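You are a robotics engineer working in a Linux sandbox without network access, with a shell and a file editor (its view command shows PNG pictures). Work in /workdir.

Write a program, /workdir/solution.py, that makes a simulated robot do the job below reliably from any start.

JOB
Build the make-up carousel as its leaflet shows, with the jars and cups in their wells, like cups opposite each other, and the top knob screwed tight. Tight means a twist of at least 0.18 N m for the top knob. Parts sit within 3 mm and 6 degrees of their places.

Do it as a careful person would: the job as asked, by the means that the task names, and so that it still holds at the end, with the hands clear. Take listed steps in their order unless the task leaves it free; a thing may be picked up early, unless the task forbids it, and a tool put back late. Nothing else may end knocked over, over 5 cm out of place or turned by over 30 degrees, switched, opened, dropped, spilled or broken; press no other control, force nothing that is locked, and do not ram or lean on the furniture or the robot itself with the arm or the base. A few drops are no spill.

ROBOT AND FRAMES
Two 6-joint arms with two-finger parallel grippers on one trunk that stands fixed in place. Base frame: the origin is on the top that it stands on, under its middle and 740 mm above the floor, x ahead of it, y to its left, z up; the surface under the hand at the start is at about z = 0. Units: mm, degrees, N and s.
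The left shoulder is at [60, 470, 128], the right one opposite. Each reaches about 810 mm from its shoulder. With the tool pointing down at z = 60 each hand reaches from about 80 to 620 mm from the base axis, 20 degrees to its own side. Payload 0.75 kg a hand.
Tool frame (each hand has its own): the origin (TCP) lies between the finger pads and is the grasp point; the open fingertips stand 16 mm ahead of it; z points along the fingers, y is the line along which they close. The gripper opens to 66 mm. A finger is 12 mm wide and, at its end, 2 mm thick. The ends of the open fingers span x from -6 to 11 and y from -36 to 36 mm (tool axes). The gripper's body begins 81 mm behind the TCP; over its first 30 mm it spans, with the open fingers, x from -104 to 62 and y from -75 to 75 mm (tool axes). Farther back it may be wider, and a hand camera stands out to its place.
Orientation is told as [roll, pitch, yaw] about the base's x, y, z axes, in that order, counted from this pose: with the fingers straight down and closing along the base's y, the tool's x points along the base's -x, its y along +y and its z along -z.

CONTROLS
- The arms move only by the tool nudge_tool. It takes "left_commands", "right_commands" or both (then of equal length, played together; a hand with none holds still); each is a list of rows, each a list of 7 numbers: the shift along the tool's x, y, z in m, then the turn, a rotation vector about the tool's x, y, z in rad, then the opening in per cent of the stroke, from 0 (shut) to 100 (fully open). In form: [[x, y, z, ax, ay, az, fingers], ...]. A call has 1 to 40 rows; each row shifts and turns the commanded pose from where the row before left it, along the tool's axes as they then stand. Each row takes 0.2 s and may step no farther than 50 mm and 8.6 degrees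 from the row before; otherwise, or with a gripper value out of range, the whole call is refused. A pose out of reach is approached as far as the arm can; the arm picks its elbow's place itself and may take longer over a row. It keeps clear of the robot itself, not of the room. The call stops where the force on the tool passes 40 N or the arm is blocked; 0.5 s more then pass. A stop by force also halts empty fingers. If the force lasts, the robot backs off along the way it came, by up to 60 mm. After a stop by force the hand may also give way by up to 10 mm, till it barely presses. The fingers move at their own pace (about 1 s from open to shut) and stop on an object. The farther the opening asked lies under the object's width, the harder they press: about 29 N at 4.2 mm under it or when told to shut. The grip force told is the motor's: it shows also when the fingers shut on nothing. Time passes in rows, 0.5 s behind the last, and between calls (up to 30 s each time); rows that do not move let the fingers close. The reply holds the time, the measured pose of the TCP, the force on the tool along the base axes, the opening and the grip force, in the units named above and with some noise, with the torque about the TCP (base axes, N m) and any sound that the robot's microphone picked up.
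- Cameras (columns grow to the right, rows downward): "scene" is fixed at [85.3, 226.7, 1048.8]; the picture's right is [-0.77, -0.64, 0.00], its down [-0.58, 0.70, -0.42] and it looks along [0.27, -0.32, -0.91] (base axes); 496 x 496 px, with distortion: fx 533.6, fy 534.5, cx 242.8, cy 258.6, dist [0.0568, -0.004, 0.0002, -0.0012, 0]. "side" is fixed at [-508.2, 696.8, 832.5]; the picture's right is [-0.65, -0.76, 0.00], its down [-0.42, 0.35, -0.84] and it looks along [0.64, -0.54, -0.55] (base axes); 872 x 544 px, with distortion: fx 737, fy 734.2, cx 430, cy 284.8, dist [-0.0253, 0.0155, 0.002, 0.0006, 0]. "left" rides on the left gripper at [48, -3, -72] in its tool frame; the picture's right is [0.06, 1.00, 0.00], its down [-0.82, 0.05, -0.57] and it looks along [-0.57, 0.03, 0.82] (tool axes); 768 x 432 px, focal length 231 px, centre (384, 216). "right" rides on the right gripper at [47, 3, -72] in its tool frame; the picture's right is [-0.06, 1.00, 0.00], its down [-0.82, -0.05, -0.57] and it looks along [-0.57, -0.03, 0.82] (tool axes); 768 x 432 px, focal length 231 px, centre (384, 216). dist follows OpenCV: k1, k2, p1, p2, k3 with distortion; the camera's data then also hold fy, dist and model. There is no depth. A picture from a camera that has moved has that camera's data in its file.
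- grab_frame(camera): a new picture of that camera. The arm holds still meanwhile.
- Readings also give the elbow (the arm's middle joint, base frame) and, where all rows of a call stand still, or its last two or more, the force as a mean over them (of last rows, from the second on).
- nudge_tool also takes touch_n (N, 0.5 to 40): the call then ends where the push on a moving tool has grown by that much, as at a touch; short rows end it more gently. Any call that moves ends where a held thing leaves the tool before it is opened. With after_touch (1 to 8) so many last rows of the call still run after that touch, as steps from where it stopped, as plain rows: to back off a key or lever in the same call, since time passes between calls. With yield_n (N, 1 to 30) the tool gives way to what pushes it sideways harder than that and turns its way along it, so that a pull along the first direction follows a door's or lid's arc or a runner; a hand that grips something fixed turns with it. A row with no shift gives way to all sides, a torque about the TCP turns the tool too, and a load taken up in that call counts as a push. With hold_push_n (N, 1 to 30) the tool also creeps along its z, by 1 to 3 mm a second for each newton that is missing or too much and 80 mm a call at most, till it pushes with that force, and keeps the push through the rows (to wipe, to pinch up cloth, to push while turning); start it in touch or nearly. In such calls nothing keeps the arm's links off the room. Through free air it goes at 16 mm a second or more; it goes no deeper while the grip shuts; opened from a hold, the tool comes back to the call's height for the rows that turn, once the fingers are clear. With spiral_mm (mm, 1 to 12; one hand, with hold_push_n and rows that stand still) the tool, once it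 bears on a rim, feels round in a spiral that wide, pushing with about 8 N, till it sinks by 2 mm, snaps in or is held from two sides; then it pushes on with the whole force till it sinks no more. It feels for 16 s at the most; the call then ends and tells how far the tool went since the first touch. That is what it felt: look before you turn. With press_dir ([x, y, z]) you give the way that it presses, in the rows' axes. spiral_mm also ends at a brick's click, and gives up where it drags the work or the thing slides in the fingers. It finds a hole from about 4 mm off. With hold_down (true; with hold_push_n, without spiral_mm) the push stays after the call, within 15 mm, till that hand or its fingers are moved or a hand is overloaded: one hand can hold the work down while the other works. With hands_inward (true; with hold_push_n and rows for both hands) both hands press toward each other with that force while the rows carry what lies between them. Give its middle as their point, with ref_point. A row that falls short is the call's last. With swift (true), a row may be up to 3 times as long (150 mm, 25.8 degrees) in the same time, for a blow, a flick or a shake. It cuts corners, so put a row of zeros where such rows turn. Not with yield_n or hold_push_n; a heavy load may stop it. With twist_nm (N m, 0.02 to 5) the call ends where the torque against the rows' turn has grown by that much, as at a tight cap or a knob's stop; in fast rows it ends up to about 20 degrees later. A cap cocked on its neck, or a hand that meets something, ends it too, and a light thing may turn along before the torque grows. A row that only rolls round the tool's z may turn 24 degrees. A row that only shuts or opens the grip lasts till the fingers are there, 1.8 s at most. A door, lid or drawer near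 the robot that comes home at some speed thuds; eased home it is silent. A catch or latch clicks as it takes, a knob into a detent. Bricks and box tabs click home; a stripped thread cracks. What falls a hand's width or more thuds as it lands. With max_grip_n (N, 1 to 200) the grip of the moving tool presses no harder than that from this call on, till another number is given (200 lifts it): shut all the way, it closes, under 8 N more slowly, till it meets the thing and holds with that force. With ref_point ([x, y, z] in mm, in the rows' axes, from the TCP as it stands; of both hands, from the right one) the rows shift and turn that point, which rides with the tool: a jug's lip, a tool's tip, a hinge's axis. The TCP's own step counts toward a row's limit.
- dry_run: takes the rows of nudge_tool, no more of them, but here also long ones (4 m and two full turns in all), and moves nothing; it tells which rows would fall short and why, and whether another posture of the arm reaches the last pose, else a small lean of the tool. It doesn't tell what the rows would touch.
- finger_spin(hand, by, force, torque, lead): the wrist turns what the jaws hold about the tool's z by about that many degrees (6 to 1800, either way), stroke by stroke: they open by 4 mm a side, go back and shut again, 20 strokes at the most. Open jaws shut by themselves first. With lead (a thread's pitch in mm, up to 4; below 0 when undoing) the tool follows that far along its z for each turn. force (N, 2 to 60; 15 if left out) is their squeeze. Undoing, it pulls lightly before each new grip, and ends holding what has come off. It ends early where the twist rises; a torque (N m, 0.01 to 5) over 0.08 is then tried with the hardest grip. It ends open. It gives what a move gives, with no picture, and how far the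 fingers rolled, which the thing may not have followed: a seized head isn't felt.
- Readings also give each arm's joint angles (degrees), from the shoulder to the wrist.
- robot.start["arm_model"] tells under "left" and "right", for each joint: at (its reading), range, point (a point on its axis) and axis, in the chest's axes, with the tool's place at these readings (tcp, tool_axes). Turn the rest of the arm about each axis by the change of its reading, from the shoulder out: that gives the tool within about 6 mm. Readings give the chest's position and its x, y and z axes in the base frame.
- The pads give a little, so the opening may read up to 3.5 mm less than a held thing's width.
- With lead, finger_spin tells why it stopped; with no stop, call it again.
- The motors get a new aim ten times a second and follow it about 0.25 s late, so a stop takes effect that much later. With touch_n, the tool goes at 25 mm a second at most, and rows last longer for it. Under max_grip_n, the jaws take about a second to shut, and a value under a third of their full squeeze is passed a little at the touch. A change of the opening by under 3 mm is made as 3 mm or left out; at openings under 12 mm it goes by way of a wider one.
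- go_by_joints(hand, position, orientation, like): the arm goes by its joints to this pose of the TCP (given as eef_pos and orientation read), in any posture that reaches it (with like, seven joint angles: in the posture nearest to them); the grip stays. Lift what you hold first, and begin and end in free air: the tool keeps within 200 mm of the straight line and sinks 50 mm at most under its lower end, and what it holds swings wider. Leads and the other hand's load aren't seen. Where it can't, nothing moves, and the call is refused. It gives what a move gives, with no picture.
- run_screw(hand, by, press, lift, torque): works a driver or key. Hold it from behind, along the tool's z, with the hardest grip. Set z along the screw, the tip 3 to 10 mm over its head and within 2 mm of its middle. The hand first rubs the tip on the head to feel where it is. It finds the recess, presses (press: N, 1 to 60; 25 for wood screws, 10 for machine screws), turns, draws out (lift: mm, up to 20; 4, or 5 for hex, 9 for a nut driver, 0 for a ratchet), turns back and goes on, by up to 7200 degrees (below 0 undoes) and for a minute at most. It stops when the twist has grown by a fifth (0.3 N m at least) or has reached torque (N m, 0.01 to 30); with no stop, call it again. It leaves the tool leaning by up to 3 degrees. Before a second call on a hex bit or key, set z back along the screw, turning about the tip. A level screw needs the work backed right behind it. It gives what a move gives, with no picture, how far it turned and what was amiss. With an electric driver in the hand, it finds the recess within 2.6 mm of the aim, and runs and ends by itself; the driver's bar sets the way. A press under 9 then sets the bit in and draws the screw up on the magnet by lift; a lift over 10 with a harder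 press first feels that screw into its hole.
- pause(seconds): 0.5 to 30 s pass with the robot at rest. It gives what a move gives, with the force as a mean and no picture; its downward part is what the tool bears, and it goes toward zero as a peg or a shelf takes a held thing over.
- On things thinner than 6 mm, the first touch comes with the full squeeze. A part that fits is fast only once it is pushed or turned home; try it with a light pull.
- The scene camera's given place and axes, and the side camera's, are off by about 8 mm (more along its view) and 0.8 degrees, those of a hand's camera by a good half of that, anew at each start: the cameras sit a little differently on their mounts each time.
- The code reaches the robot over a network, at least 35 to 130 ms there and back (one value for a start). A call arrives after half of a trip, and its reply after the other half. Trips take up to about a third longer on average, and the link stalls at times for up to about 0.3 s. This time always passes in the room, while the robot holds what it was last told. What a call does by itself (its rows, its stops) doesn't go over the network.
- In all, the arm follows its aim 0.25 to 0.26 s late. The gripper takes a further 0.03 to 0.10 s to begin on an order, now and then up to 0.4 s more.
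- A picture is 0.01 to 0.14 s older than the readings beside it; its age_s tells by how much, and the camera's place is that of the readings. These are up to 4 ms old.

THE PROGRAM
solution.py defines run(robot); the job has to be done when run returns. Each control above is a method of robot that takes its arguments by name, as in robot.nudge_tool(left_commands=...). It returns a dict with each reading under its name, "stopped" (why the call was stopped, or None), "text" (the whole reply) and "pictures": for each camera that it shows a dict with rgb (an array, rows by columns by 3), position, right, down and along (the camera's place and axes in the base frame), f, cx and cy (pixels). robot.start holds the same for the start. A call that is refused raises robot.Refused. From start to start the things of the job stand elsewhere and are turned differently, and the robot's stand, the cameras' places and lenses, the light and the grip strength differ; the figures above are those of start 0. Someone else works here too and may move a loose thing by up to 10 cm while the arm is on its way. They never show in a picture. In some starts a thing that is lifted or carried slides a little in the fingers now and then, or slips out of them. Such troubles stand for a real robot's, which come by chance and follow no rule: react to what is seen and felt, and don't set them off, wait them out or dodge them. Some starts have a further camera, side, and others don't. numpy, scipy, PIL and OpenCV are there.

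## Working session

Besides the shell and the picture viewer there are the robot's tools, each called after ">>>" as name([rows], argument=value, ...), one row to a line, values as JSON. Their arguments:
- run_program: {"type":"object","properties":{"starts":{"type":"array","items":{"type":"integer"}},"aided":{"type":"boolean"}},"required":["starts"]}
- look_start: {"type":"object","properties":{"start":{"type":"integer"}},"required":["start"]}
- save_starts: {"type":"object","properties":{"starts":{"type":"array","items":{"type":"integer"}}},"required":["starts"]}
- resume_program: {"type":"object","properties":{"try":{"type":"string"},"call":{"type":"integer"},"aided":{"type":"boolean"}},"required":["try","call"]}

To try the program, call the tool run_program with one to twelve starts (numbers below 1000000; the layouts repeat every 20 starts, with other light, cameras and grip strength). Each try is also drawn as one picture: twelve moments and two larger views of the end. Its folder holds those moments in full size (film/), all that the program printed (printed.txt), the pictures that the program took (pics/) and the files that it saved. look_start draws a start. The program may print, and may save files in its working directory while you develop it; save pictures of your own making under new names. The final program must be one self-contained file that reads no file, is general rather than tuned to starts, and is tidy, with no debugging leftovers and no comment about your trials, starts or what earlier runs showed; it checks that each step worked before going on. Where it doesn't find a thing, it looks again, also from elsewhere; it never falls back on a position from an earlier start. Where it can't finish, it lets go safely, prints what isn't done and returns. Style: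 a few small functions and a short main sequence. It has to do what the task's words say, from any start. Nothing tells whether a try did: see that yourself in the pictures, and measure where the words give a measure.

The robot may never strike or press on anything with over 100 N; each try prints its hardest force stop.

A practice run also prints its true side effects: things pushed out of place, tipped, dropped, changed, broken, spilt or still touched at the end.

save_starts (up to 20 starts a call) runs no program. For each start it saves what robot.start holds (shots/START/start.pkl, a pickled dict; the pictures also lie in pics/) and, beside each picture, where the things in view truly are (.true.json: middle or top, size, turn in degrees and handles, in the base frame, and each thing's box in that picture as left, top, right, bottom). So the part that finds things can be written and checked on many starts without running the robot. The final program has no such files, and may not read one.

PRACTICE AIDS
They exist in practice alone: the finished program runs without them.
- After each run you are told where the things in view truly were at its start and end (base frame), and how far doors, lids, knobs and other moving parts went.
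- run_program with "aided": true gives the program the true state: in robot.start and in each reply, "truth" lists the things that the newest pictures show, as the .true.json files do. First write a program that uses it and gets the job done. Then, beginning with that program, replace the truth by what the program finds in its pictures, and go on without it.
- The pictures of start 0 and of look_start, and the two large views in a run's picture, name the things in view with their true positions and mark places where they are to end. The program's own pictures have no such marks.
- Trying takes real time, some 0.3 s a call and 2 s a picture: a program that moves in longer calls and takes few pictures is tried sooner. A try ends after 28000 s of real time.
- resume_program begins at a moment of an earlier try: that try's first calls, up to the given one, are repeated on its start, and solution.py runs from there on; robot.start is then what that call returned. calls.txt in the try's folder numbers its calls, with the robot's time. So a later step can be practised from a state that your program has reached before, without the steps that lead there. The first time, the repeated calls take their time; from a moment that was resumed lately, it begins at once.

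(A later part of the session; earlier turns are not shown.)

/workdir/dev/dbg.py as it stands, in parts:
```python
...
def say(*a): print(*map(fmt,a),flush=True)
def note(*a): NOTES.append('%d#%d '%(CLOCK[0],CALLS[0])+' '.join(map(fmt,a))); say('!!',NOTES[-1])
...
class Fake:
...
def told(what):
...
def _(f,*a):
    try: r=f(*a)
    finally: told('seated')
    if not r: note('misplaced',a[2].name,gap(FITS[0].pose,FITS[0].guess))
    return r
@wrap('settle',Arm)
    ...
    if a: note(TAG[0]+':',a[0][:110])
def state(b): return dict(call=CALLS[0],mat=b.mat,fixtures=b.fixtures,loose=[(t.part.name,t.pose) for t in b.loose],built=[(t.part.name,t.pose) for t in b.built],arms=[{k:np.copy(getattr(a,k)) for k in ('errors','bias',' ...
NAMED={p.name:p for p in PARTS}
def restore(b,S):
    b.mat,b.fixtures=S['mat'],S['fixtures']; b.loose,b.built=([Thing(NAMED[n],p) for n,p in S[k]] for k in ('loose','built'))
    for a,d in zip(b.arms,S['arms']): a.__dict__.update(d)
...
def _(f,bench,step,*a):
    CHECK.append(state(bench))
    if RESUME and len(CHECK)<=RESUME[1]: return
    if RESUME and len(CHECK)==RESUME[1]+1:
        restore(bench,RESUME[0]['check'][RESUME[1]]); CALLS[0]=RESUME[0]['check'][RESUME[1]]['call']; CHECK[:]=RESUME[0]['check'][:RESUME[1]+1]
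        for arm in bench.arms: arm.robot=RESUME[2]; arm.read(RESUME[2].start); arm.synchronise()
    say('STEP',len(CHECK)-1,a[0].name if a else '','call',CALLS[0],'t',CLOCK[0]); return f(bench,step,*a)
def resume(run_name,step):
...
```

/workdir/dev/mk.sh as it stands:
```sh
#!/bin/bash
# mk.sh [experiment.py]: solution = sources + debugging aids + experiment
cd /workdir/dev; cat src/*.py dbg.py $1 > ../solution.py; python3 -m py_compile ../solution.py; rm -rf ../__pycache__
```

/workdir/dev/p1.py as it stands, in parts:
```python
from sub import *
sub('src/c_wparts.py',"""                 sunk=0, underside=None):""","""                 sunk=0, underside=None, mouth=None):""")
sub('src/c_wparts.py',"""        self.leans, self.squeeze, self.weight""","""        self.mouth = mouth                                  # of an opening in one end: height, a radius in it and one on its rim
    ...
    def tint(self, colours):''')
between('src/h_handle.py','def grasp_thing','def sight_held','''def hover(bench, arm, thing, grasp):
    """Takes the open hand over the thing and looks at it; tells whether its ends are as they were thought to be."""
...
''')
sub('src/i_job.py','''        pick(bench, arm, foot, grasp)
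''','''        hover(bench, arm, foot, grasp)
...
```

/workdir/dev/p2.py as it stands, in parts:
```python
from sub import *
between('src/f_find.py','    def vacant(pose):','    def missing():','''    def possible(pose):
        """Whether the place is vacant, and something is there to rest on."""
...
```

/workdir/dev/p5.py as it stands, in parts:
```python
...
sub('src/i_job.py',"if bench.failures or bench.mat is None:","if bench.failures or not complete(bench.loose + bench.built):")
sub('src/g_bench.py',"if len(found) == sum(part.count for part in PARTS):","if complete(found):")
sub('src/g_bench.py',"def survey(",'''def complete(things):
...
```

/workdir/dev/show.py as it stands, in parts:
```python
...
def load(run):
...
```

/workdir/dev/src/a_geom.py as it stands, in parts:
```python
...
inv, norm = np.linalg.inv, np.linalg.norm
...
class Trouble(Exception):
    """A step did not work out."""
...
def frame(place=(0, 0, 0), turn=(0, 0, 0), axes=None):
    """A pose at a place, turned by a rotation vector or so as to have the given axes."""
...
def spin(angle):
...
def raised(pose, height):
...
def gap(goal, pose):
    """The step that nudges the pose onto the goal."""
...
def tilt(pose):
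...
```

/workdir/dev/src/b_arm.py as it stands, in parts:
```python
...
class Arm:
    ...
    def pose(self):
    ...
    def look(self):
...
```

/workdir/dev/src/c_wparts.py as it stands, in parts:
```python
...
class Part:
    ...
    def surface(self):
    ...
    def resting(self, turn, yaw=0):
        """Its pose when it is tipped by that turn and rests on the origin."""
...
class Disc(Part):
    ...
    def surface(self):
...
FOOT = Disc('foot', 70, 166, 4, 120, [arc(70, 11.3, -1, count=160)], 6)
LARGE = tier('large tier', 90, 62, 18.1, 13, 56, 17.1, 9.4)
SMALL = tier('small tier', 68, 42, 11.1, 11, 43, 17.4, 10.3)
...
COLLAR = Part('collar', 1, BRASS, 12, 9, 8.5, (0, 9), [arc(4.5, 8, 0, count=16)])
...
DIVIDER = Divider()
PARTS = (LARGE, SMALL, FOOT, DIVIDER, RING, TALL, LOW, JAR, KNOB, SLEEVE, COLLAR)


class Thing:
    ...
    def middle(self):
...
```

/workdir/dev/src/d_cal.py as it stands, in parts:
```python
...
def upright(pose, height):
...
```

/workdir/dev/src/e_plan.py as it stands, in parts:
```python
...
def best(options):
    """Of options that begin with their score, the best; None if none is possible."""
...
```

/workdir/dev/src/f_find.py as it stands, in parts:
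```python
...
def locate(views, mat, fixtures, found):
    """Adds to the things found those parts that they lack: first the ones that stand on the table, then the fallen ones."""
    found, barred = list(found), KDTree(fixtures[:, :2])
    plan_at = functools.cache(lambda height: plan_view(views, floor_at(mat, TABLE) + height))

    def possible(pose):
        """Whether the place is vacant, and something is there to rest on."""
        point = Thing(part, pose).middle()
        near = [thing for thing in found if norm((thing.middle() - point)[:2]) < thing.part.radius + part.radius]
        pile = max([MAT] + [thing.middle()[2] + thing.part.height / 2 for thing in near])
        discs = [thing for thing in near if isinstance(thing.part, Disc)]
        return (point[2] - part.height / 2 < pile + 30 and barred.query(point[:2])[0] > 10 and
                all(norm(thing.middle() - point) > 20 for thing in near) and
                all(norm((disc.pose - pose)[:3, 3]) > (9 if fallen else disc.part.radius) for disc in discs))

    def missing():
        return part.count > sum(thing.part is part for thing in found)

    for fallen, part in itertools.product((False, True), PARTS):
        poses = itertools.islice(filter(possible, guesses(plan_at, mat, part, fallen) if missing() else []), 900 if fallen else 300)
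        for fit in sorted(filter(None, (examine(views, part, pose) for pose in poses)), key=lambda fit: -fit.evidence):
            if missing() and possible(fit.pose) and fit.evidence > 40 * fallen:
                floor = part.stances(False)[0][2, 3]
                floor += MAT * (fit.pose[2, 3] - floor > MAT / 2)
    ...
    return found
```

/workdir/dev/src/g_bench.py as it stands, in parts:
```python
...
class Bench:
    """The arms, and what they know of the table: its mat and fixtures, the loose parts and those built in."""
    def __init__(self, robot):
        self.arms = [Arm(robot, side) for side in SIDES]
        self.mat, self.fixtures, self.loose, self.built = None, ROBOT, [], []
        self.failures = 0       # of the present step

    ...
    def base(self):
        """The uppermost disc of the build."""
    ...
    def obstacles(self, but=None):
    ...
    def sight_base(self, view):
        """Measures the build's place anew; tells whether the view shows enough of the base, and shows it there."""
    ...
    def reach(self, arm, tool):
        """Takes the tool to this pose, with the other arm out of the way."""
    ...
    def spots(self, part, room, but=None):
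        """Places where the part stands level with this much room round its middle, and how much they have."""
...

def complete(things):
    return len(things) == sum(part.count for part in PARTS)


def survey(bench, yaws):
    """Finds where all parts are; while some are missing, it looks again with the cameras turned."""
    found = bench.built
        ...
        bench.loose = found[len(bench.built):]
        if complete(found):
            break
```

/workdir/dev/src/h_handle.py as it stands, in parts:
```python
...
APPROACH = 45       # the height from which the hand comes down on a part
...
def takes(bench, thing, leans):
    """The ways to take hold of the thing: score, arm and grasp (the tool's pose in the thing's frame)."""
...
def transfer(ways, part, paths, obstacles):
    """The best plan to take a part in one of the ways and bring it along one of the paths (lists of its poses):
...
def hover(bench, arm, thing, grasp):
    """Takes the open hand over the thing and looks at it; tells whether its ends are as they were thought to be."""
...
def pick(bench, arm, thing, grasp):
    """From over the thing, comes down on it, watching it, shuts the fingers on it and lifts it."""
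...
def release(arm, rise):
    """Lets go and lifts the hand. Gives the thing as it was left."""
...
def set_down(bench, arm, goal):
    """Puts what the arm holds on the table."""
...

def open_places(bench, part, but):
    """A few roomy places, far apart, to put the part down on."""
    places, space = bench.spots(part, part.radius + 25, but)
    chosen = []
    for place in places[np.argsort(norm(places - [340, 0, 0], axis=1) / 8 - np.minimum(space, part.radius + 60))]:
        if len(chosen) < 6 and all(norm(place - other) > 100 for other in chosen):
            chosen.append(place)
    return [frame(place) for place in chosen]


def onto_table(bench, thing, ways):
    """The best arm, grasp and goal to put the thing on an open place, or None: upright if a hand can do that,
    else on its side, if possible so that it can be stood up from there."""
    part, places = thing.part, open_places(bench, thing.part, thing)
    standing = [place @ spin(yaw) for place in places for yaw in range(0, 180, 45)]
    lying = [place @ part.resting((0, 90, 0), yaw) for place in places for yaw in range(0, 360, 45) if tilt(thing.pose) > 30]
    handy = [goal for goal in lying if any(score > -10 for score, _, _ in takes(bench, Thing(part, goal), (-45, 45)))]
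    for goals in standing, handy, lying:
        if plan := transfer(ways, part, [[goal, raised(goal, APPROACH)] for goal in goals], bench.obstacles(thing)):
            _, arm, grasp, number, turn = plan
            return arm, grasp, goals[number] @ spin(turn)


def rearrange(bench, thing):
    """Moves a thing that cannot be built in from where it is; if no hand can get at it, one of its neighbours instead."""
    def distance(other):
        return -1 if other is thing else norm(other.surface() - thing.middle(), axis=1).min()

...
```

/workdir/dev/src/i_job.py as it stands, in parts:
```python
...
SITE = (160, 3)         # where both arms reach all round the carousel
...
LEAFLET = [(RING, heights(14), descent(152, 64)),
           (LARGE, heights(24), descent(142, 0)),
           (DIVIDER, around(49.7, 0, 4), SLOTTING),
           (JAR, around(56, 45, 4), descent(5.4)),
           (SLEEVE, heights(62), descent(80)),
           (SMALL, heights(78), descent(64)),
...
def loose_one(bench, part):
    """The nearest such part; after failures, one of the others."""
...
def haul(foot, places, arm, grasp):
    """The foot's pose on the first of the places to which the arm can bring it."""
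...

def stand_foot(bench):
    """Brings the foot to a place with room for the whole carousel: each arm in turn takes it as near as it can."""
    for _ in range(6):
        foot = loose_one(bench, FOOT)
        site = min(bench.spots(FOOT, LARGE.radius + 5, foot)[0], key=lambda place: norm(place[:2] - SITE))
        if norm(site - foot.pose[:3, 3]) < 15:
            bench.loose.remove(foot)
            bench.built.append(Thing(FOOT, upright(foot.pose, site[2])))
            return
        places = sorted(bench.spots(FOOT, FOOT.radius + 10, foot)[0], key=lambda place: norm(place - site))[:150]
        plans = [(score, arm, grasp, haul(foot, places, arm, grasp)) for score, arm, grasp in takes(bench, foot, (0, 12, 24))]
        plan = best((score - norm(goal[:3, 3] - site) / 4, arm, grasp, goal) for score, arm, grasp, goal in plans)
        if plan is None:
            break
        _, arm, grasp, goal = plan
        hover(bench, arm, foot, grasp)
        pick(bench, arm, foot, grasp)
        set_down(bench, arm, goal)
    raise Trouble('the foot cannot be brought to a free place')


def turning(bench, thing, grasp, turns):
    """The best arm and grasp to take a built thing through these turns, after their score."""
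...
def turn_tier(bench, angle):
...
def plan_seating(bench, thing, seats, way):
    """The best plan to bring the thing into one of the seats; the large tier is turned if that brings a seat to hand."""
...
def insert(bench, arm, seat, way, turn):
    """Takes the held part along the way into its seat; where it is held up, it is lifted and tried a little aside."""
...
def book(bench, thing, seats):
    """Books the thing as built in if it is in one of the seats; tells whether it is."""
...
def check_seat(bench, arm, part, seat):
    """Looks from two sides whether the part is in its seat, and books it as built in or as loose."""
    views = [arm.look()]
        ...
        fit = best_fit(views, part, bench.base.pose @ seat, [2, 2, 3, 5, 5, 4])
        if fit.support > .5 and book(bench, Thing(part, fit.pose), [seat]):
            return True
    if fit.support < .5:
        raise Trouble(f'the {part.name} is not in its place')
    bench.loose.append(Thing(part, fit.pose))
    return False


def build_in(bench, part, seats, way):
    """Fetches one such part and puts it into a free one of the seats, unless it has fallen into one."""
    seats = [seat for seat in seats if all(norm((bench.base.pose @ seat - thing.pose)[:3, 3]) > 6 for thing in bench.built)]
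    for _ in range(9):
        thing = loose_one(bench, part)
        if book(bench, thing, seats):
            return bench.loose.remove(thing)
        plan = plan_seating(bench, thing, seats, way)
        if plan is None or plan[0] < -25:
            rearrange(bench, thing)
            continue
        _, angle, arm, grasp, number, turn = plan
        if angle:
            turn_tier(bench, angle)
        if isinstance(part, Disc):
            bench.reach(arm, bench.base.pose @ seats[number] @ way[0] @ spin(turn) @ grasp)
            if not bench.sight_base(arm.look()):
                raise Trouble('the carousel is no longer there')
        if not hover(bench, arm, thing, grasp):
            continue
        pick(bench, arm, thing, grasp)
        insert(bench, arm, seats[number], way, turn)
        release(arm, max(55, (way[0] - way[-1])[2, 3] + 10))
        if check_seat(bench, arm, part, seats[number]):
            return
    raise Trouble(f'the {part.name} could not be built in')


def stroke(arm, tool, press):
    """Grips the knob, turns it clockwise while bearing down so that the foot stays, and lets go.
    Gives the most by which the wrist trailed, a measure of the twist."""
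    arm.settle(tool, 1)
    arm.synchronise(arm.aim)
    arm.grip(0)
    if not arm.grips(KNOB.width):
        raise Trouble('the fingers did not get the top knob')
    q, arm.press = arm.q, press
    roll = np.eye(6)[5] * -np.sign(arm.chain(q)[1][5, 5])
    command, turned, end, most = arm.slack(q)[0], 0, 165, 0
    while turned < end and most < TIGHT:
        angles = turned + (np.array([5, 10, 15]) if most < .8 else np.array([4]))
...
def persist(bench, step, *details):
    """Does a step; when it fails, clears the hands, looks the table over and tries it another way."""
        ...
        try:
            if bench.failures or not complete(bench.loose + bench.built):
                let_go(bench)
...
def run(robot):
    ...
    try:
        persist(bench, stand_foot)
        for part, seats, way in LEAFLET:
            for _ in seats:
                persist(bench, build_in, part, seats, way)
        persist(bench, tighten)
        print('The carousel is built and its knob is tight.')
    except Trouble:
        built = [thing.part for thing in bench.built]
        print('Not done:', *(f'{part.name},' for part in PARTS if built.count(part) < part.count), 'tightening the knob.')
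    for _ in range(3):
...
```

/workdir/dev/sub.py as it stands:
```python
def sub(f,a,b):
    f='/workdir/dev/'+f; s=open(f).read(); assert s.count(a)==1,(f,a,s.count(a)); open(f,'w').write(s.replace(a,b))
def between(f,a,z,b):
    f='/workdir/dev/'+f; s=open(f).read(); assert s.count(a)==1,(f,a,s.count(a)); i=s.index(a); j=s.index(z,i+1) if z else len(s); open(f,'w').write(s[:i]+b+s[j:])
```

```bash
cd /workdir/dev; cat > p4.py <<'E'
from sub import *
sub('src/f_find.py',"all(norm(thing.middle() - point) > 20 for thing in near) and","all(norm(thing.middle() - point) > 20 for thing in near if thing not in discs) and")
between('src/i_job.py','def stand_foot','def turning','''def stand_foot(bench):
    """Takes the foot as near as an arm can to a place with room for the whole carousel; once it is there, books it."""
    bench.loose, bench.built = bench.loose + bench.built[:1], []
    foot = loose_one(bench, FOOT)
    bench.site = min(bench.spots(FOOT, LARGE.radius + 5, foot)[0], key=lambda place: norm(place[:2] - SITE))
    if norm(bench.site - foot.pose[:3, 3]) < 15:
        bench.built.append(Thing(FOOT, upright(foot.pose, bench.site[2])))
        return bench.loose.remove(foot)
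    places = sorted(bench.spots(FOOT, FOOT.radius + 10, foot)[0], key=lambda place: norm(place - bench.site))[:150]
    plans = [(score, arm, grasp, haul(foot, places, arm, grasp)) for score, arm, grasp in takes(bench, foot, (0, 12, 24))]
    plan = best((score - norm(goal[:3, 3] - bench.site) / 4, arm, grasp, goal) for score, arm, grasp, goal in plans)
    if plan is None:
        raise Trouble('no hand can get at the foot')
    _, arm, grasp, goal = plan
    hover(bench, arm, foot, grasp)
    pick(bench, arm, foot, grasp)
    set_down(bench, arm, goal)


''')
sub('src/i_job.py','''    """Looks from two sides whether the part is in its seat, and books it as built in or as loose."""''','''    """Looks from two sides whether the part is in its seat, and books it as built in or as loose."""''')
sub('src/i_job.py','''[seat]):
            return True
    if fit.support < .5:
        raise Trouble(f'the {part.name} is not in its place')
    bench.loose.append(Thing(part, fit.pose))
    return False
''','''[seat]):
            return
    if fit.support < .5:
        raise Trouble(f'the {part.name} is not in its place')
    bench.loose.append(Thing(part, fit.pose))
''')
between('src/i_job.py','def build_in','def stroke','''def build_in(bench, part, seats, way):
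    """Fetches one such part and puts it into a free one of the seats, or does what has to come before that."""
    def off_axis(thing):
        return norm(thing.surface()[:, :2] - bench.base.pose[:2, 3], axis=1).min()

    seats = [seat for seat in seats if all(norm((bench.base.pose @ seat - thing.pose)[:3, 3]) > 6 for thing in bench.built)]
    thing = loose_one(bench, part)
    if book(bench, thing, seats):
        return bench.loose.remove(thing)
    for other in bench.loose:
        if part is LARGE and other is not thing and off_axis(other) < part.radius + 2:
            return rearrange(bench, other)
    plan = plan_seating(bench, thing, seats, way)
    if plan is None or plan[0] < -25:
        return rearrange(bench, thing)
    _, angle, arm, grasp, number, turn = plan
    if angle:
        turn_tier(bench, angle)
    if isinstance(part, Disc) and off_axis(thing) > 30:
        bench.reach(arm, bench.base.pose @ seats[number] @ way[0] @ spin(turn) @ grasp)
        if not bench.sight_base(arm.look()):
            raise Trouble('the carousel is no longer there')
    if hover(bench, arm, thing, grasp):
        pick(bench, arm, thing, grasp)
        insert(bench, arm, seats[number], way, turn)
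        release(arm, max(55, (way[0] - way[-1])[2, 3] + 10))
        check_seat(bench, arm, part, seats[number])


def advance(bench, count):
    """Works on till the build has that many parts. A foot that has been pushed aside is brought back while it is light."""
    for _ in range(12):
        if not bench.built or len(bench.built) < 3 and norm(bench.built[0].pose[:3, 3] - bench.site) > 25:
            stand_foot(bench)
        else:
            build_in(bench, *next(step for step in LEAFLET if lacks(bench.built, step[0])))
        if len(bench.built) >= count:
            return
    raise Trouble('the build does not get on')


''')
sub('src/i_job.py','''        persist(bench, stand_foot)
        for part, seats, way in LEAFLET:
            for _ in seats:
                persist(bench, build_in, part, seats, way)
''','''        for count in range(COUNT):
            persist(bench, advance, count + 1)
''')
sub('src/i_job.py','''        built = [thing.part for thing in bench.built]
        print('Not done:', *(f'{part.name},' for part in PARTS if built.count(part) < part.count), 'tightening the knob.')''','''        print('Not done:', *(f'{part.name},' for part in PARTS if lacks(bench.built, part)), 'tightening the knob.')''')
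sub('src/i_job.py',"not complete(bench.loose + bench.built)","len(bench.loose + bench.built) < COUNT")
between('src/g_bench.py','def complete','def survey','')
sub('src/g_bench.py','if complete(found):','if len(found) == COUNT:')
sub('src/g_bench.py',"        self.failures = 0 ","        self.site = None        # where the foot is to stand\n        self.failures = 0 ")
sub('src/c_wparts.py',"SLEEVE, COLLAR)\n","SLEEVE, COLLAR)\nCOUNT = sum(part.count for part in PARTS)\n")
open('src/c_wparts.py','a').write('''

def lacks(things, part):
    return sum(thing.part is part for thing in things) < part.count
''')
sub('src/f_find.py','''    def missing():
        return part.count > sum(thing.part is part for thing in found)

''','')
sub('src/f_find.py','if missing() else []','if lacks(found, part) else []')
sub('src/f_find.py','if missing() and','if lacks(found, part) and')
between('src/h_handle.py','def open_places','def rearrange','''def open_places(bench, part, but):
    """A few roomy places, well apart, to put the part down on."""
    places, space = bench.spots(part, part.radius + 25, but)
    chosen = []
    for place in places[np.argsort(norm(places - [340, 0, 0], axis=1) / 8 - np.minimum(space, part.radius + 60))]:
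        if len(chosen) < 8 and all(norm(place - other) > 60 for other in chosen):
            chosen.append(place)
    return [frame(place) for place in chosen]


def onto_table(bench, thing, ways):
    """The best arm, grasp and goal to put the thing on an open place, or None: upright if a hand can do that, if possible
    where both hands reach it; else on its side, if possible so that it can be stood up from there."""
    def hands(goal, leans):
        return len({arm for score, arm, _ in takes(bench, Thing(part, goal), leans) if score > -10})

    part, places = thing.part, open_places(bench, thing.part, thing)
    standing = [place @ spin(yaw) for place in places for yaw in range(0, part.turns[1], 45)]
    lying = [place @ part.resting((0, 90, 0), yaw) for place in places for yaw in range(0, 360, 45) if tilt(thing.pose) > 30]
    shared, handy = (goal for goal in standing if hands(goal, part.leans) == 2), (goal for goal in lying if hands(goal, (-45, 45)))
    for goals in map(list, (shared, standing, handy, lying)):
        if plan := transfer(ways, part, [[goal, raised(goal, APPROACH)] for goal in goals], bench.obstacles(thing)):
            _, arm, grasp, number, turn = plan
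            return arm, grasp, goals[number] @ spin(turn)


''')
sub('dbg.py',"say('STEP',len(CHECK)-1,a[0].name if a else '','call'","say('STEP',len(CHECK)-1,'call'")
sub('dbg.py',"""    try: r=f(*a)
    finally: told('seated')
    if not r: note('misplaced',a[2].name,gap(FITS[0].pose,FITS[0].guess))
    return r""","""    n=len(a[0].built)
    try: f(*a)
    finally: told('seated')
    if len(a[0].built)==n: note('misplaced',a[2].name,gap(FITS[0].pose,FITS[0].guess))""")
sub('dbg.py',"mat=b.mat,fixtures","site=b.site,mat=b.mat,fixtures")
sub('dbg.py',"    b.mat,b.fixtures=S","    b.site=S.get('site'); b.mat,b.fixtures=S")
E
python3 p4.py; cat > t55.py <<'E'
import off
from off import *
G=off.__dict__; G['say']=lambda *a:None
D=load('031_start46'); b=Bench(Fake(D['start'])); restore(b,D['check'][12])
t=loose_one(b,SMALL); seats,way=[(s,w) for p,s,w in LEAFLET if p is SMALL][0]
print([p[:3,3] for p in open_places(b,SMALL,t)])
for _ in range(3):
    c=time.time(); p=onto_table(b,t,takes(b,t,range(-150,151,15))); print(p[0].side,p[2][:3,3],time.time()-c); t.pose=p[2]; r=plan_seating(b,t,seats,way); print(r and r[0])
    if r: break
E
python3 t55.py;  python3 t40.py 031_start4:3 | cut -c1-500
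```

```text
[array([396.,  21.,   8.]), array([405., -42.,   8.]), array([396., 165.,   8.]), array([405.,  84.,   8.]), array([342., 219.,   8.]), array([396., 246.,   8.]), array([ 126., -159.,    0.]), array([342., 282.,   8.])]
right [ 126. -159.    0.] 5.076517581939697
None
right [ 126. -159.    0.] 5.047018527984619
None
right [ 126. -159.    0.] 5.059892416000366
None
  base [0. 0. 0. 0. 0. 0.] 2
031_start4 3 14 [ 241.5 -403.5] [520.5 433.5] 26 s 19 sma(436,-184,8) div(360,-334,11) div(450,-335,11) div(405,-334,11) div(495,-335,11) tal(113,-327,0) tal(310,-132,8) low(274,-366,8) low(293,-228,8) jar(282,377,8) jar(277,275,8) jar(276,209,8) jar(264,16,8) kno(286,-75,8) sle(476,404,8) col(268,76,8) lar(165,13,33/2)
```

```bash
cd /workdir/dev; cat > t56.py <<'E'
import off
from off import *
G=off.__dict__; G['say']=lambda *a:None
D=load('031_start46'); b=Bench(Fake(D['start'])); restore(b,D['check'][12])
t=loose_one(b,SMALL); seats,way=[(s,w) for p,s,w in LEAFLET if p is SMALL][0]
for p in open_places(b,SMALL,t)+[frame((x,y,8)) for x in (340,380) for y in (-40,0,40)]:
    print(p[:3,3],[(a.side,round(s,1)) for s,a,g in takes(b,Thing(SMALL,p),[0])])
print([(x.part.name,x.pose[:3,3]) for x in b.loose])
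E
python3 t56.py
```

```text
[396.  21.   8.] [('left', np.float64(-3.9))]
[405. -42.   8.] [('right', np.float64(-1.5))]
[396. 165.   8.] [('left', np.float64(-0.9))]
[405.  84.   8.] [('left', np.float64(-1.1))]
[342. 219.   8.] [('left', np.float64(-0.8))]
[396. 246.   8.] [('left', np.float64(-0.8))]
[ 126. -159.    0.] [('right', np.float64(-0.7))]
[342. 282.   8.] [('left', np.float64(-0.7))]
[340. -40.   8.] [('right', np.float64(-1.1)), ('left', np.float64(-11.8))]
[340.   0.   8.] [('right', np.float64(-1.1)), ('left', np.float64(-1.4))]
[340.  40.   8.] [('left', np.float64(-1.0)), ('right', np.float64(-10.6))]
[380. -40.   8.] [('right', np.float64(-1.1))]
[380.   0.   8.] [('right', np.float64(-5.5)), ('left', np.float64(-6.0))]
[380.  40.   8.] [('left', np.float64(-1.1))]
[('small tier', array([ 441.1, -184.8,    8. ])), ('tall cup', array([ 290.8, -114.8,    8. ])), ('low cup', array([ 321.8, -190.7,    8. ])), ('low cup', array([ 173.4, -303. ,    0. ])), ('top knob', array([273.4, -46.7,   8. ])), ('collar', array([276.6,  93. ,   8. ])), ('tall cup', array([ 242.8, -267. ,    6. ]))]
```

```bash
cd /workdir/dev; cat > p5.py <<'E'
from sub import *
sub('src/h_handle.py','''    """A few roomy places, well apart, to put the part down on."""
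    places, space = bench.spots(part, part.radius + 25, but)
    chosen = []
    for place in places[np.argsort(norm(places - [340, 0, 0], axis=1) / 8 - np.minimum(space, part.radius + 60))]:
''','''    """A few roomy places, well apart, to put the part down on; those midway between the arms come first."""
    places, space = bench.spots(part, part.radius + 25, but)
    chosen, midway = [], (abs(places[:, :2] - [335, 0]) < [50, 6]).all(1)
    for place in places[np.argsort(norm(places - [340, 0, 0], axis=1) / 8 - np.minimum(space, part.radius + 60) - 40 * midway)]:
''')
E
python3 p5.py; python3 t55.py;  (timeout 570 python3 dry.py '!!,set down' 0 1 2 8 > /tmp/a.txt 2>&1 &  timeout 570 python3 dry.py '!!,set down' 7 16 14 9 > /tmp/b.txt 2>&1; wait); cat /tmp/a.txt /tmp/b.txt | grep -v "^$\|^[0-9]*#\|The carousel is built" | cut -c1-300
```

```text
[array([378.,   3.,   8.]), array([405.,  57.,   8.]), array([396., 165.,   8.]), array([405., -51.,   8.]), array([342., 219.,   8.]), array([396., 246.,   8.]), array([ 126., -159.,    0.]), array([342., 282.,   8.])]
right [378.   3.   8.] 4.70534348487854
-5.791413566592546
== layout 0
 set down [162.0 3.0 0.0]
!! 685#399 rearrange tall cup [232.5 -488.0 4.3] 21.51
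 set down [369.0 -114.0 8.0]
SUMMARY t 949.7000000000639 cpu 65 steps 20
dry 64 s {'insert divider': (np.float64(0.9), array([155., -55.,  62.]))}
== layout 1
 set down [162.0 3.0 0.0]
!! 877#1062 rearrange top knob [275.0 -34.1 8.0] 0.00
 set down [342.0 3.0 8.0]
SUMMARY t 976.8000000000676 cpu 128 steps 20
dry 63 s {}
== layout 2
 set down [162.0 3.0 0.0]
!! 483#1407 rearrange powder jar [230.0 389.2 16.3] 91.42
 set down [358.7 55.7 24.1]
!! 514#1426 rearrange powder jar [358.7 55.8 24.1] 90.00
 set down [369.0 66.0 8.0]
SUMMARY t 953.6000000000638 cpu 209 steps 20
dry 82 s {'insert divider': (np.float64(1.6), array([145., -51.,  62.])), 'pick powder jar': (np.float64(0.0), array([379.,  80.,  20.])), 'pick top knob': (np.float64(1.8), array([292.,  18.,  22.]))}
== layout 8
 set down [162.0 21.0 0.0]
 set down [162.0 3.0 0.0]
SUMMARY t 957.0000000000646 cpu 274 steps 20
dry 66 s {'pick top knob': (np.float64(0.2), array([287., -31.,  23.]))}
== layout 7
 set down [162.0 -6.0 0.0]
!! 703#402 rearrange tall cup [226.8 -338.7 16.9] 90.84
 set down [373.6 -46.6 24.7]
!! 737#421 rearrange tall cup [373.5 -46.7 24.7] 90.00
 set down [351.0 -114.0 8.0]
SUMMARY t 991.7000000000708 cpu 72 steps 20
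dry 72 s {'insert divider': (np.float64(1.8), array([145., -60.,  62.]))}
== layout 16
 set down [153.0 12.0 0.0]
!! 824#1058 rearrange top knob [270.1 6.6 8.0] 0.00
 set down [342.0 3.0 8.0]
SUMMARY t 918.000000000058 cpu 128 steps 20
dry 56 s {}
== layout 14
 set down [162.0 3.0 0.0]
!! 771#1570 rearrange low cup [253.5 -479.1 8.3] 31.59
 set down [333.0 -60.0 8.0]
SUMMARY t 959.000000000065 cpu 200 steps 20
dry 73 s {}
== layout 9
 set down [171.0 -42.0 0.0]
 set down [162.0 3.0 0.0]
SUMMARY t 911.5000000000556 cpu 262 steps 20
dry 62 s {}
```

```bash
cd /workdir/dev; ./mk.sh; rm -rf src_bak5; cp -r src src_bak5; df -h /workdir | tail -1
```

```text
/dev/vda        252G  5.3G   76G   7% /
```

>>> run_program(starts=[100,101,102,103,104,105,106,107,108,109,110,111])

```text
start 100: the program ran to its end; ended at 2028 s after 991 calls; force stops 0; side effects: none; picture: runs/032_start100/film.png
truly, at the start (base frame, mm): carousel foot middle [415.0, -115.0, 91.0], turned -16.0 degrees; bearing ring middle [364.0, 297.0, 13.0], turned -159.0 degrees; spacer sleeve middle [482.0, 331.0, 16.0], turned 93.0 degrees; collar middle [272.0, -23.0, 13.0], turned -90.0 degrees; large tier middle [425.0, 140.0, 39.0], turned -90.0 degrees; small tier middle [440.0, -285.0, 29.0], turned -90.0 degrees; divider middle [365.0, -435.0, 31.0], turned -90.0 degrees; powder jar middle [294.0, 40.0, 23.0], turned 21.0 degrees; tall cup middle [290.0, -215.0, 27.0], turned -90.0 degrees; divider middle [410.0, -435.0, 31.0], turned -90.0 degrees; powder jar middle [280.0, 110.0, 23.0], turned -90.0 degrees; low cup middle [283.0, -78.0, 21.0], turned -113.0 degrees; divider middle [455.0, -435.0, 31.0], turned -90.0 degrees; powder jar middle [361.0, 13.0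, 23.0], turned -52.0 degrees; tall cup middle [233.0, -485.0, 24.0], turned -35.0 degrees; divider middle [500.0, -435.0, 31.0], turned -90.0 degrees
truly, at the end (base frame, mm): carousel foot middle [163.0, 2.0, 83.0], turned 94.0 degrees; bearing ring middle [163.0, 2.0, 19.0], turned 31.0 degrees; spacer sleeve middle [164.0, 3.0, 94.0], turned 39.0 degrees; collar middle [163.0, 2.0, 148.0], turned 175.0 degrees; large tier middle [164.0, 2.0, 55.0], turned -102.0 degrees; small tier middle [163.0, 3.0, 123.0], turned -12.0 degrees; divider middle [212.0, -8.0, 48.0], turned 168.0 degrees; powder jar middle [195.0, -45.0, 42.0], turned -37.0 degrees; tall cup middle [199.0, 26.0, 125.0], turned -99.0 degrees; divider middle [174.0, 50.0, 48.0], turned -102.0 degrees; powder jar middle [210.0, 32.0, 42.0], turned 162.0 degrees; low cup middle [140.0, 39.0, 119.0], turned 47.0 degrees; divider middle [115.0, 13.0, 48.0], turned -12.0 degrees; powder jar middle [118.0, -28.0, 42.0], turned -83.0 degrees; tall cup middle [127.0, -20.0, 125.0], turned 63.0 degrees; divider middle [154.0, -46.0, 48.0], turned 78.0 degrees

 stroke 0.76 175.09 ft 0.07
   sight #897 [-0.1 -0.1 -0.5 0.0 -0.0 0.0] 0.92 1.00
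   settle 2 [0.1 -0.3 3.3]
   grip 28.30 32.10
 stroke 0.67 174.60 ft 0.06
   sight #915 [0.1 -0.2 -0.6 0.1 0.0 -0.0] 0.92 1.00
   settle 5 [0.4 -0.3 1.8]
   grip 29.00 32.00
 stroke 0.72 173.97 ft 0.06
   sight #936 [-0.1 0.1 -0.6 0.0 0.1 0.0] 0.92 1.00
   settle 4 [-0.1 -0.3 5.4]
   grip 28.30 32.00
 stroke 0.61 173.42 ft 0.06
   sight #956 [0.1 0.0 -0.5 0.0 -0.0 0.0] 0.95 1.00
   settle 2 [0.1 0.8 4.6]
   grip 29.00 32.20
 stroke 1.01 172.93 ft 0.11
   sight #974 [-0.0 -0.2 -0.5 -0.0 -0.0 0.0] 0.95 1.00
   settle 2 [0.4 -0.2 4.6]
   grip 28.30 32.20
 stroke 2.46 172.38 ft 0.37
   base #986 [0.1 -0.2 -0.4 0.1 0.0 -1.4] 0.96 0.31
   sight #986 [-0.4 0.6 -0.5 0.1 0.1 0.0] 0.90 1.00
The carousel is built and its knob is tight.



................................................................................................................................................................................................................................................................................................................................................................................................................................................................................................................................................................................................................................................................................................................................................................................................................................................................................................................................................................................................................................................................................................................................................................................................................................................
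SUMMARY t 2028.0 cpu 171 steps 20
382#173 held divider [-0.2 -0.1 -3.8 0.2 -0.2 0.0] 0.96
663#304 held divider [-0.7 -0.1 -3.0 -0.2 -0.6 -0.4] 1.00
721#332 held powder jar [0.8 0.5 2.8 0.8 -0.7 0.0] 1.00
801#372 powder jar x2
925#432 held powder jar [-0.6 0.8 -3.9 -0.5 -0.9 0.0] 0.91
1050#494 insert small tier: the right arm was stopped: stopped in row 5 (right hand): the held thing left the tool; the commanded pose is 
1249#593 rearrange tall cup [233.4 -487.7 4.9] 23.07

start 101: the program ran to its end; ended at 1964 s after 962 calls; force stops 0; side effects: none; picture: runs/032_start101/film.png
truly, at the start (base frame, mm): carousel foot middle [390.0, -85.0, 91.0], turned -90.0 degrees; bearing ring middle [170.0, 125.0, 5.0], turned -19.0 degrees; spacer sleeve middle [411.0, 324.0, 16.0], turned 30.0 degrees; collar middle [441.0, 259.0, 13.0], turned 137.0 degrees; large tier middle [425.0, 140.0, 39.0], turned -90.0 degrees; small tier middle [428.0, -301.0, 29.0], turned -4.0 degrees; divider middle [365.0, -435.0, 31.0], turned -90.0 degrees; powder jar middle [289.0, 44.0, 23.0], turned 44.0 degrees; tall cup middle [271.0, -126.0, 27.0], turned 163.0 degrees; divider middle [410.0, -435.0, 31.0], turned -90.0 degrees; powder jar middle [280.0, 110.0, 23.0], turned -90.0 degrees; low cup middle [344.0, -193.0, 21.0], turned 121.0 degrees; divider middle [455.0, -435.0, 31.0], turned -90.0 degrees; powder jar middle [280.0, 175.0, 23.0], turned -90.0 degrees; tall cup middle [251.0, -492.0, 27.0], turned 39.0 degrees; divider middle [500.0, -435.0, 31.0], turned -90.0 degrees
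truly, at the end (base frame, mm): carousel foot middle [168.0, 5.0, 83.0], turned 15.0 degrees; bearing ring middle [169.0, 4.0, 19.0], turned -31.0 degrees; spacer sleeve middle [168.0, 4.0, 94.0], turned 111.0 degrees; collar middle [168.0, 4.0, 148.0], turned 11.0 degrees; large tier middle [168.0, 4.0, 55.0], turned -38.0 degrees; small tier middle [168.0, 4.0, 123.0], turned 53.0 degrees; divider middle [207.0, -26.0, 48.0], turned 142.0 degrees; powder jar middle [174.0, -51.0, 42.0], turned -40.0 degrees; tall cup middle [211.0, 10.0, 125.0], turned 110.0 degrees; divider middle [198.0, 43.0, 48.0], turned -128.0 degrees; powder jar middle [113.0, -3.0, 42.0], turned -124.0 degrees; low cup middle [173.0, -38.0, 119.0], turned 178.0 degrees; divider middle [138.0, -35.0, 48.0], turned -128.0 degrees; powder jar middle [223.0, 10.0, 42.0], turned 118.0 degrees; tall cup middle [125.0, -2.0, 125.0], turned 46.0 degrees; divider middle [128.0, 38.0, 63.0], turned 146.0 degrees
   sight #804 [-0.0 0.2 -0.2 0.0 0.0 -0.0] 0.94 1.00
   settle 3 [-0.4 -0.3 2.5]
   grip 29.10 32.40
 stroke 0.64 176.47 ft 0.06
   sight #823 [0.2 -0.3 -0.7 -0.0 -0.0 -0.0] 0.90 1.00
   settle 4 [-0.3 0.8 3.9]
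   grip 28.10 33.20
 stroke 0.66 175.79 ft 0.08
   sight #843 [-0.2 -0.0 -0.4 -0.0 0.0 0.0] 0.92 1.00
   settle 5 [-0.2 -0.6 1.2]
   grip 29.10 33.40
 stroke 0.57 175.35 ft 0.08
   sight #864 [0.4 -0.9 -0.8 -0.0 -0.0 0.0] 0.89 1.00
   settle 3 [-0.7 0.7 3.6]
   grip 28.10 33.20
 stroke 0.63 174.56 ft 0.04
   sight #883 [-0.0 -0.1 -0.6 -0.0 -0.0 -0.0] 0.86 1.00
   settle 4 [-0.3 -0.1 -0.2]
   grip 28.90 33.20
 stroke 0.75 173.98 ft 0.06
   sight #903 [-0.0 -0.3 -0.4 -0.0 0.1 0.0] 0.91 1.00
   settle 3 [-0.1 0.2 0.1]
   grip 28.10 33.60
 stroke 0.67 173.53 ft 0.09
   sight #922 [0.2 0.0 -0.6 -0.1 -0.0 -0.0] 0.90 1.00
   settle 4 [-0.4 -0.8 4.0]
   grip 28.30 33.10
 stroke 0.62 172.94 ft 0.07
   sight #942 [2.5 -1.2 -0.5 -0.1 0.0 -0.0] 0.91 0.94
   settle 3 [0.4 -0.7 -0.6]
   grip 28.10 32.80
 stroke 2.36 172.44 ft 0.37
   base #957 [2.4 -3.6 0.1 0.0 0.0 -5.0] 0.87 0.39
   sight #957 [-1.7 4.2 0.1 -0.1 0.1 -0.0] 0.85 1.00
The carousel is built and its knob is tight.



................................................................................................................................................................................................................................................................................................................................................................................................................................................................................................................................................................................................................................................................................................................................................................................................................................................................................................................................................................................................................................................................................................................................................................................................................................................
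SUMMARY t 1963.7 cpu 108 steps 20
835#396 powder jar x3
1325#640 rearrange top knob [275.1 -33.5 8.0] 0.00

start 102: the program ran to its end; ended at 1875 s after 953 calls; force stops 0; side effects: none; picture: runs/032_start102/film.png
truly, at the start (base frame, mm): carousel foot middle [412.0, 37.0, 91.0], turned -179.0 degrees; bearing ring middle [179.0, 251.0, 5.0], turned -167.0 degrees; spacer sleeve middle [440.0, 419.0, 16.0], turned -111.0 degrees; collar middle [272.0, 105.0, 13.0], turned 170.0 degrees; large tier middle [425.0, 240.0, 39.0], turned -90.0 degrees; small tier middle [440.0, -185.0, 29.0], turned -90.0 degrees; divider middle [365.0, -335.0, 31.0], turned -90.0 degrees; powder jar middle [302.0, -64.0, 23.0], turned -102.0 degrees; tall cup middle [372.0, -79.0, 27.0], turned 154.0 degrees; divider middle [410.0, -335.0, 31.0], turned -90.0 degrees; powder jar middle [279.0, 185.0, 23.0], turned -139.0 degrees; low cup middle [333.0, -184.0, 21.0], turned -106.0 degrees; divider middle [455.0, -335.0, 31.0], turned -90.0 degrees; powder jar middle [280.0, 275.0, 23.0], turned -90.0 degrees; tall cup middle [256.0, -313.0, 27.0], turned -180.0 degrees; divider middle [500.0, -335.0, 31.0], turned -90.0 degrees
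truly, at the end (base frame, mm): carousel foot middle [162.0, 6.0, 83.0], turned 74.0 degrees; bearing ring middle [162.0, 6.0, 19.0], turned 172.0 degrees; spacer sleeve middle [162.0, 6.0, 94.0], turned -67.0 degrees; collar middle [162.0, 6.0, 148.0], turned 34.0 degrees; large tier middle [162.0, 6.0, 55.0], turned -16.0 degrees; small tier middle [162.0, 6.0, 123.0], turned -16.0 degrees; divider middle [176.0, 53.0, 48.0], turned -106.0 degrees; powder jar middle [188.0, -43.0, 42.0], turned 178.0 degrees; tall cup middle [199.0, 27.0, 125.0], turned 124.0 degrees; divider middle [209.0, -8.0, 48.0], turned -16.0 degrees; powder jar middle [211.0, 33.0, 42.0], turned 149.0 degrees; low cup middle [141.0, 44.0, 119.0], turned -27.0 degrees; divider middle [114.0, 19.0, 48.0], turned -16.0 degrees; powder jar middle [112.0, -20.0, 42.0], turned 159.0 degrees; tall cup middle [124.0, -14.0, 125.0], turned 170.0 degrees; divider middle [148.0, -43.0, 48.0], turned -106.0 degrees
e 2 [0.1 -0.7 1.5]
   grip 28.10 33.20
 stroke 0.47 175.73 ft 0.08
   sight #840 [-0.1 -0.2 -0.4 0.1 -0.0 0.0] 0.92 1.00
   settle 2 [-0.3 -0.1 1.1]
   grip 28.90 33.40
 stroke 0.44 175.28 ft 0.06
   sight #858 [0.2 0.3 -0.6 0.1 -0.0 0.0] 0.93 1.00
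   settle 4 [0.1 0.5 2.9]
   grip 28.10 32.90
 stroke 0.45 174.69 ft 0.05
   sight #878 [-0.1 0.5 -0.3 0.1 -0.0 -0.0] 0.90 1.00
   settle 2 [0.2 -0.5 1.7]
   grip 28.90 33.40
 stroke 0.53 174.37 ft 0.05
   sight #896 [-0.3 0.3 -0.7 0.2 -0.1 -0.0] 0.88 1.00
   settle 3 [0.3 -0.9 0.2]
   grip 28.10 32.70
 stroke 0.51 173.67 ft 0.05
   sight #915 [0.1 0.1 -0.7 0.1 -0.1 -0.0] 0.94 1.00
   settle 2 [0.6 -0.4 1.1]
   grip 28.90 33.00
 stroke 0.47 172.93 ft 0.08
   sight #933 [-0.1 -0.2 -0.2 0.2 0.0 -0.0] 0.86 1.00
   settle 2 [-0.4 0.4 2.5]
   grip 28.10 33.00
 stroke 2.53 172.72 ft 0.39
   base #948 [-0.2 1.8 0.1 0.0 0.0 0.1] 0.86 0.36
   sight #948 [0.0 -1.8 -0.5 0.1 0.1 0.0] 0.96 1.00
The carousel is built and its knob is tight.



................................................................................................................................................................................................................................................................................................................................................................................................................................................................................................................................................................................................................................................................................................................................................................................................................................................................................................................................................................................................................................................................................................................................................................................................................................................
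SUMMARY t 1875.4 cpu 176 steps 20
417#199 held divider [0.9 2.9 0.2 2.8 -1.1 0.4] 0.95
770#373 rearrange powder jar [230.0 389.2 16.2] 91.17
815#392 rearrange powder jar [359.4 55.6 24.8] 91.11
902#428 pick powder jar: the powder jar is no longer there
1232#614 held low cup [0.3 -0.1 -1.0 -5.1 -2.0 -0.0] 0.67

start 103: the program ran to its end; ended at 1889 s after 945 calls; force stops 0; side effects: none; picture: runs/032_start103/film.png
truly, at the start (base frame, mm): carousel foot middle [423.0, 57.0, 91.0], turned -8.0 degrees; bearing ring middle [132.0, 216.0, 5.0], turned 117.0 degrees; spacer sleeve middle [418.0, 404.0, 16.0], turned 102.0 degrees; collar middle [272.0, 77.0, 13.0], turned -90.0 degrees; large tier middle [425.0, 240.0, 39.0], turned -90.0 degrees; small tier middle [421.0, -183.0, 29.0], turned -171.0 degrees; divider middle [365.0, -335.0, 31.0], turned -90.0 degrees; powder jar middle [279.0, 33.0, 23.0], turned 4.0 degrees; tall cup middle [312.0, -114.0, 27.0], turned -7.0 degrees; divider middle [410.0, -335.0, 31.0], turned -90.0 degrees; powder jar middle [280.0, 210.0, 23.0], turned -90.0 degrees; low cup middle [290.0, -183.0, 21.0], turned -90.0 degrees; divider middle [455.0, -335.0, 31.0], turned -90.0 degrees; powder jar middle [280.0, 275.0, 23.0], turned -90.0 degrees; tall cup middle [278.0, -259.0, 27.0], turned -113.0 degrees; divider middle [500.0, -335.0, 31.0], turned -90.0 degrees
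truly, at the end (base frame, mm): carousel foot middle [168.0, 6.0, 83.0], turned -116.0 degrees; bearing ring middle [168.0, 7.0, 19.0], turned 103.0 degrees; spacer sleeve middle [168.0, 6.0, 94.0], turned -77.0 degrees; collar middle [168.0, 6.0, 148.0], turned 135.0 degrees; large tier middle [168.0, 6.0, 55.0], turned -15.0 degrees; small tier middle [168.0, 7.0, 123.0], turned -107.0 degrees; divider middle [181.0, 54.0, 48.0], turned -105.0 degrees; powder jar middle [196.0, -42.0, 42.0], turned -53.0 degrees; tall cup middle [206.0, 27.0, 125.0], turned -40.0 degrees; divider middle [217.0, -7.0, 48.0], turned -15.0 degrees; powder jar middle [216.0, 34.0, 42.0], turned -160.0 degrees; low cup middle [148.0, 45.0, 119.0], turned -31.0 degrees; divider middle [121.0, 18.0, 48.0], turned -15.0 degrees; powder jar middle [120.0, -22.0, 42.0], turned 159.0 degrees; tall cup middle [131.0, -13.0, 125.0], turned -122.0 degrees; divider middle [156.0, -42.0, 48.0], turned -105.0 degrees
0 20.80
 stroke 0.70 174.95 ft 0.08
   sight #827 [-0.1 0.2 -0.5 0.1 -0.1 -0.0] 0.84 1.00
   settle 3 [-0.2 -0.1 -0.3]
   grip 28.80 20.70
 stroke 0.56 174.48 ft 0.06
   sight #846 [0.0 -0.2 -0.5 0.1 -0.1 -0.0] 0.89 1.00
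   settle 3 [0.3 0.8 0.3]
   grip 28.50 21.00
 stroke 0.66 173.96 ft 0.08
   sight #865 [0.0 0.4 -0.7 0.1 -0.0 -0.0] 0.90 1.00
   settle 4 [-0.5 0.2 1.1]
   grip 28.80 20.70
 stroke 0.57 173.28 ft 0.07
   sight #885 [-0.1 -0.0 -0.3 0.1 0.0 -0.0] 0.88 1.00
   settle 4 [-0.3 -0.5 0.1]
   grip 28.20 20.80
 stroke 0.82 173.01 ft 0.06
   sight #905 [-0.0 -0.1 -0.6 0.2 0.0 -0.0] 0.88 1.00
   settle 4 [-0.9 -0.2 1.2]
   grip 28.80 20.60
 stroke 2.06 172.42 ft 0.31
   sight #931 [1.6 -1.0 -0.5 -0.0 0.1 0.0] 0.90 1.00
   settle 1 [0.0 -0.1 -0.1]
   grip 29.10 21.30
 stroke 2.23 171.94 ft 0.33
   base #940 [2.1 -1.2 -0.1 -0.0 0.0 -2.4] 0.81 0.27
   sight #940 [-1.4 1.1 0.2 0.0 0.0 -0.0] 0.97 1.00
The carousel is built and its knob is tight.



................................................................................................................................................................................................................................................................................................................................................................................................................................................................................................................................................................................................................................................................................................................................................................................................................................................................................................................................................................................................................................................................................................................................................................................................................................................
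SUMMARY t 1889.4 cpu 98 steps 20
224#97 held foot [-4.7 -1.3 -0.5 -0.6 2.4 -0.0] 0.95
428#203 held divider [1.1 3.3 2.3 -0.6 -0.1 0.1] 0.63
639#300 held divider [-1.2 0.2 -7.5 -0.4 -1.8 -0.5] 1.00
780#370 powder jar x2
892#425 held powder jar [0.0 -0.5 -3.9 0.6 0.3 -0.0] 0.91
1283#624 held collar [-0.3 -2.2 -3.6 -5.2 1.4 -0.0] 0.91

start 104: the program ran to its end; ended at 2390 s after 1320 calls; force stops 0; side effects: none; picture: runs/032_start104/film.png
truly, at the start (base frame, mm): carousel foot middle [421.0, 31.0, 91.0], turned -62.0 degrees; bearing ring middle [374.0, 409.0, 13.0], turned 50.0 degrees; spacer sleeve middle [479.0, 405.0, 16.0], turned 176.0 degrees; collar middle [272.0, 77.0, 13.0], turned -90.0 degrees; large tier middle [425.0, 240.0, 39.0], turned -90.0 degrees; small tier middle [440.0, -185.0, 29.0], turned -90.0 degrees; divider middle [365.0, -335.0, 31.0], turned -90.0 degrees; powder jar middle [278.0, 18.0, 23.0], turned 16.0 degrees; tall cup middle [314.0, -133.0, 27.0], turned -13.0 degrees; divider middle [410.0, -335.0, 31.0], turned -90.0 degrees; powder jar middle [280.0, 210.0, 23.0], turned -90.0 degrees; low cup middle [297.0, -229.0, 21.0], turned 174.0 degrees; divider middle [455.0, -335.0, 31.0], turned -90.0 degrees; powder jar middle [280.0, 275.0, 23.0], turned -90.0 degrees; tall cup middle [119.0, -328.0, 19.0], turned 101.0 degrees; divider middle [500.0, -335.0, 31.0], turned -90.0 degrees
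truly, at the end (base frame, mm): carousel foot middle [170.0, -5.0, 83.0], turned 171.0 degrees; bearing ring middle [170.0, -5.0, 19.0], turned -124.0 degrees; spacer sleeve middle [170.0, -5.0, 94.0], turned -3.0 degrees; collar middle [170.0, -5.0, 148.0], turned -150.0 degrees; large tier middle [170.0, -5.0, 55.0], turned 100.0 degrees; small tier middle [170.0, -5.0, 123.0], turned -81.0 degrees; divider middle [122.0, -14.0, 48.0], turned 10.0 degrees; powder jar middle [203.0, 41.0, 42.0], turned 72.0 degrees; tall cup middle [205.0, -29.0, 125.0], turned -129.0 degrees; divider middle [162.0, 44.0, 48.0], turned 100.0 degrees; powder jar middle [125.0, 27.0, 42.0], turned -46.0 degrees; low cup middle [196.0, 30.0, 119.0], turned -179.0 degrees; divider middle [180.0, -53.0, 48.0], turned 100.0 degrees; powder jar middle [217.0, -36.0, 42.0], turned -84.0 degrees; tall cup middle [136.0, 21.0, 125.0], turned 5.0 degrees; divider middle [219.0, 4.0, 48.0], turned 11.0 degrees
pped: stopped in row 3 (right hand): the held thing left the tool; the commanded pose is now the measured one.
survey 14 pictures [241.5 -403.5] [520.5 433.5]
   base #1266 [3.3 -0.8 -0.3 -0.1 0.0 -3.4] 0.73 0.35
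   sight #1267 [-4.2 2.9 0.1 -0.0 0.0 0.0] 0.41 1.00
!! 2312#1267 survey: the top knob is not on the post
Trouble: the top knob is not on the post.
survey 14 pictures [241.5 -403.5] [520.5 433.5]
   base #1314 [-0.2 -1.2 -0.2 -0.0 0.0 -4.5] 0.66 0.32
   sight #1315 [-0.8 4.5 -0.0 -0.0 -0.0 -0.0] 0.29 1.00
!! 2382#1315 survey: the top knob is not on the post
Trouble: the top knob is not on the post.
Not done: tightening the knob.



................................................................................................................................................................................................................................................................................................................................................................................................................................................................................................................................................................................................................................................................................................................................................................................................................................................................................................................................................................................................................................................................................................................................................................................................................................................
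SUMMARY t 2390.5 cpu 110 steps 20
384#177 held divider [0.4 -0.3 -4.1 0.5 0.5 -0.1] 0.93
646#303 held divider [-0.5 -0.1 -7.2 0.1 -0.5 -0.4] 0.89
1223#610 misplaced collar [0.7 -1.3 -0.3 -4.4 -6.7 -0.0]
1819#934 stroke: the top knob is not tight
1903#991 stroke: the top knob is not tight
1986#1045 stroke: the top knob is not tight
2072#1102 stroke: the top knob is not tight
2156#1159 stroke: the top knob is not tight
2245#1221 stroke: the right arm was stopped: stopped in row 3 (right hand): the held thing left the tool; the commanded pose is 
2312#1267 survey: the top knob is not on the post
2382#1315 survey: the top knob is not on the post

start 105: the program ran to its end; ended at 1910 s after 956 calls; force stops 0; side effects: none; picture: runs/032_start105/film.png
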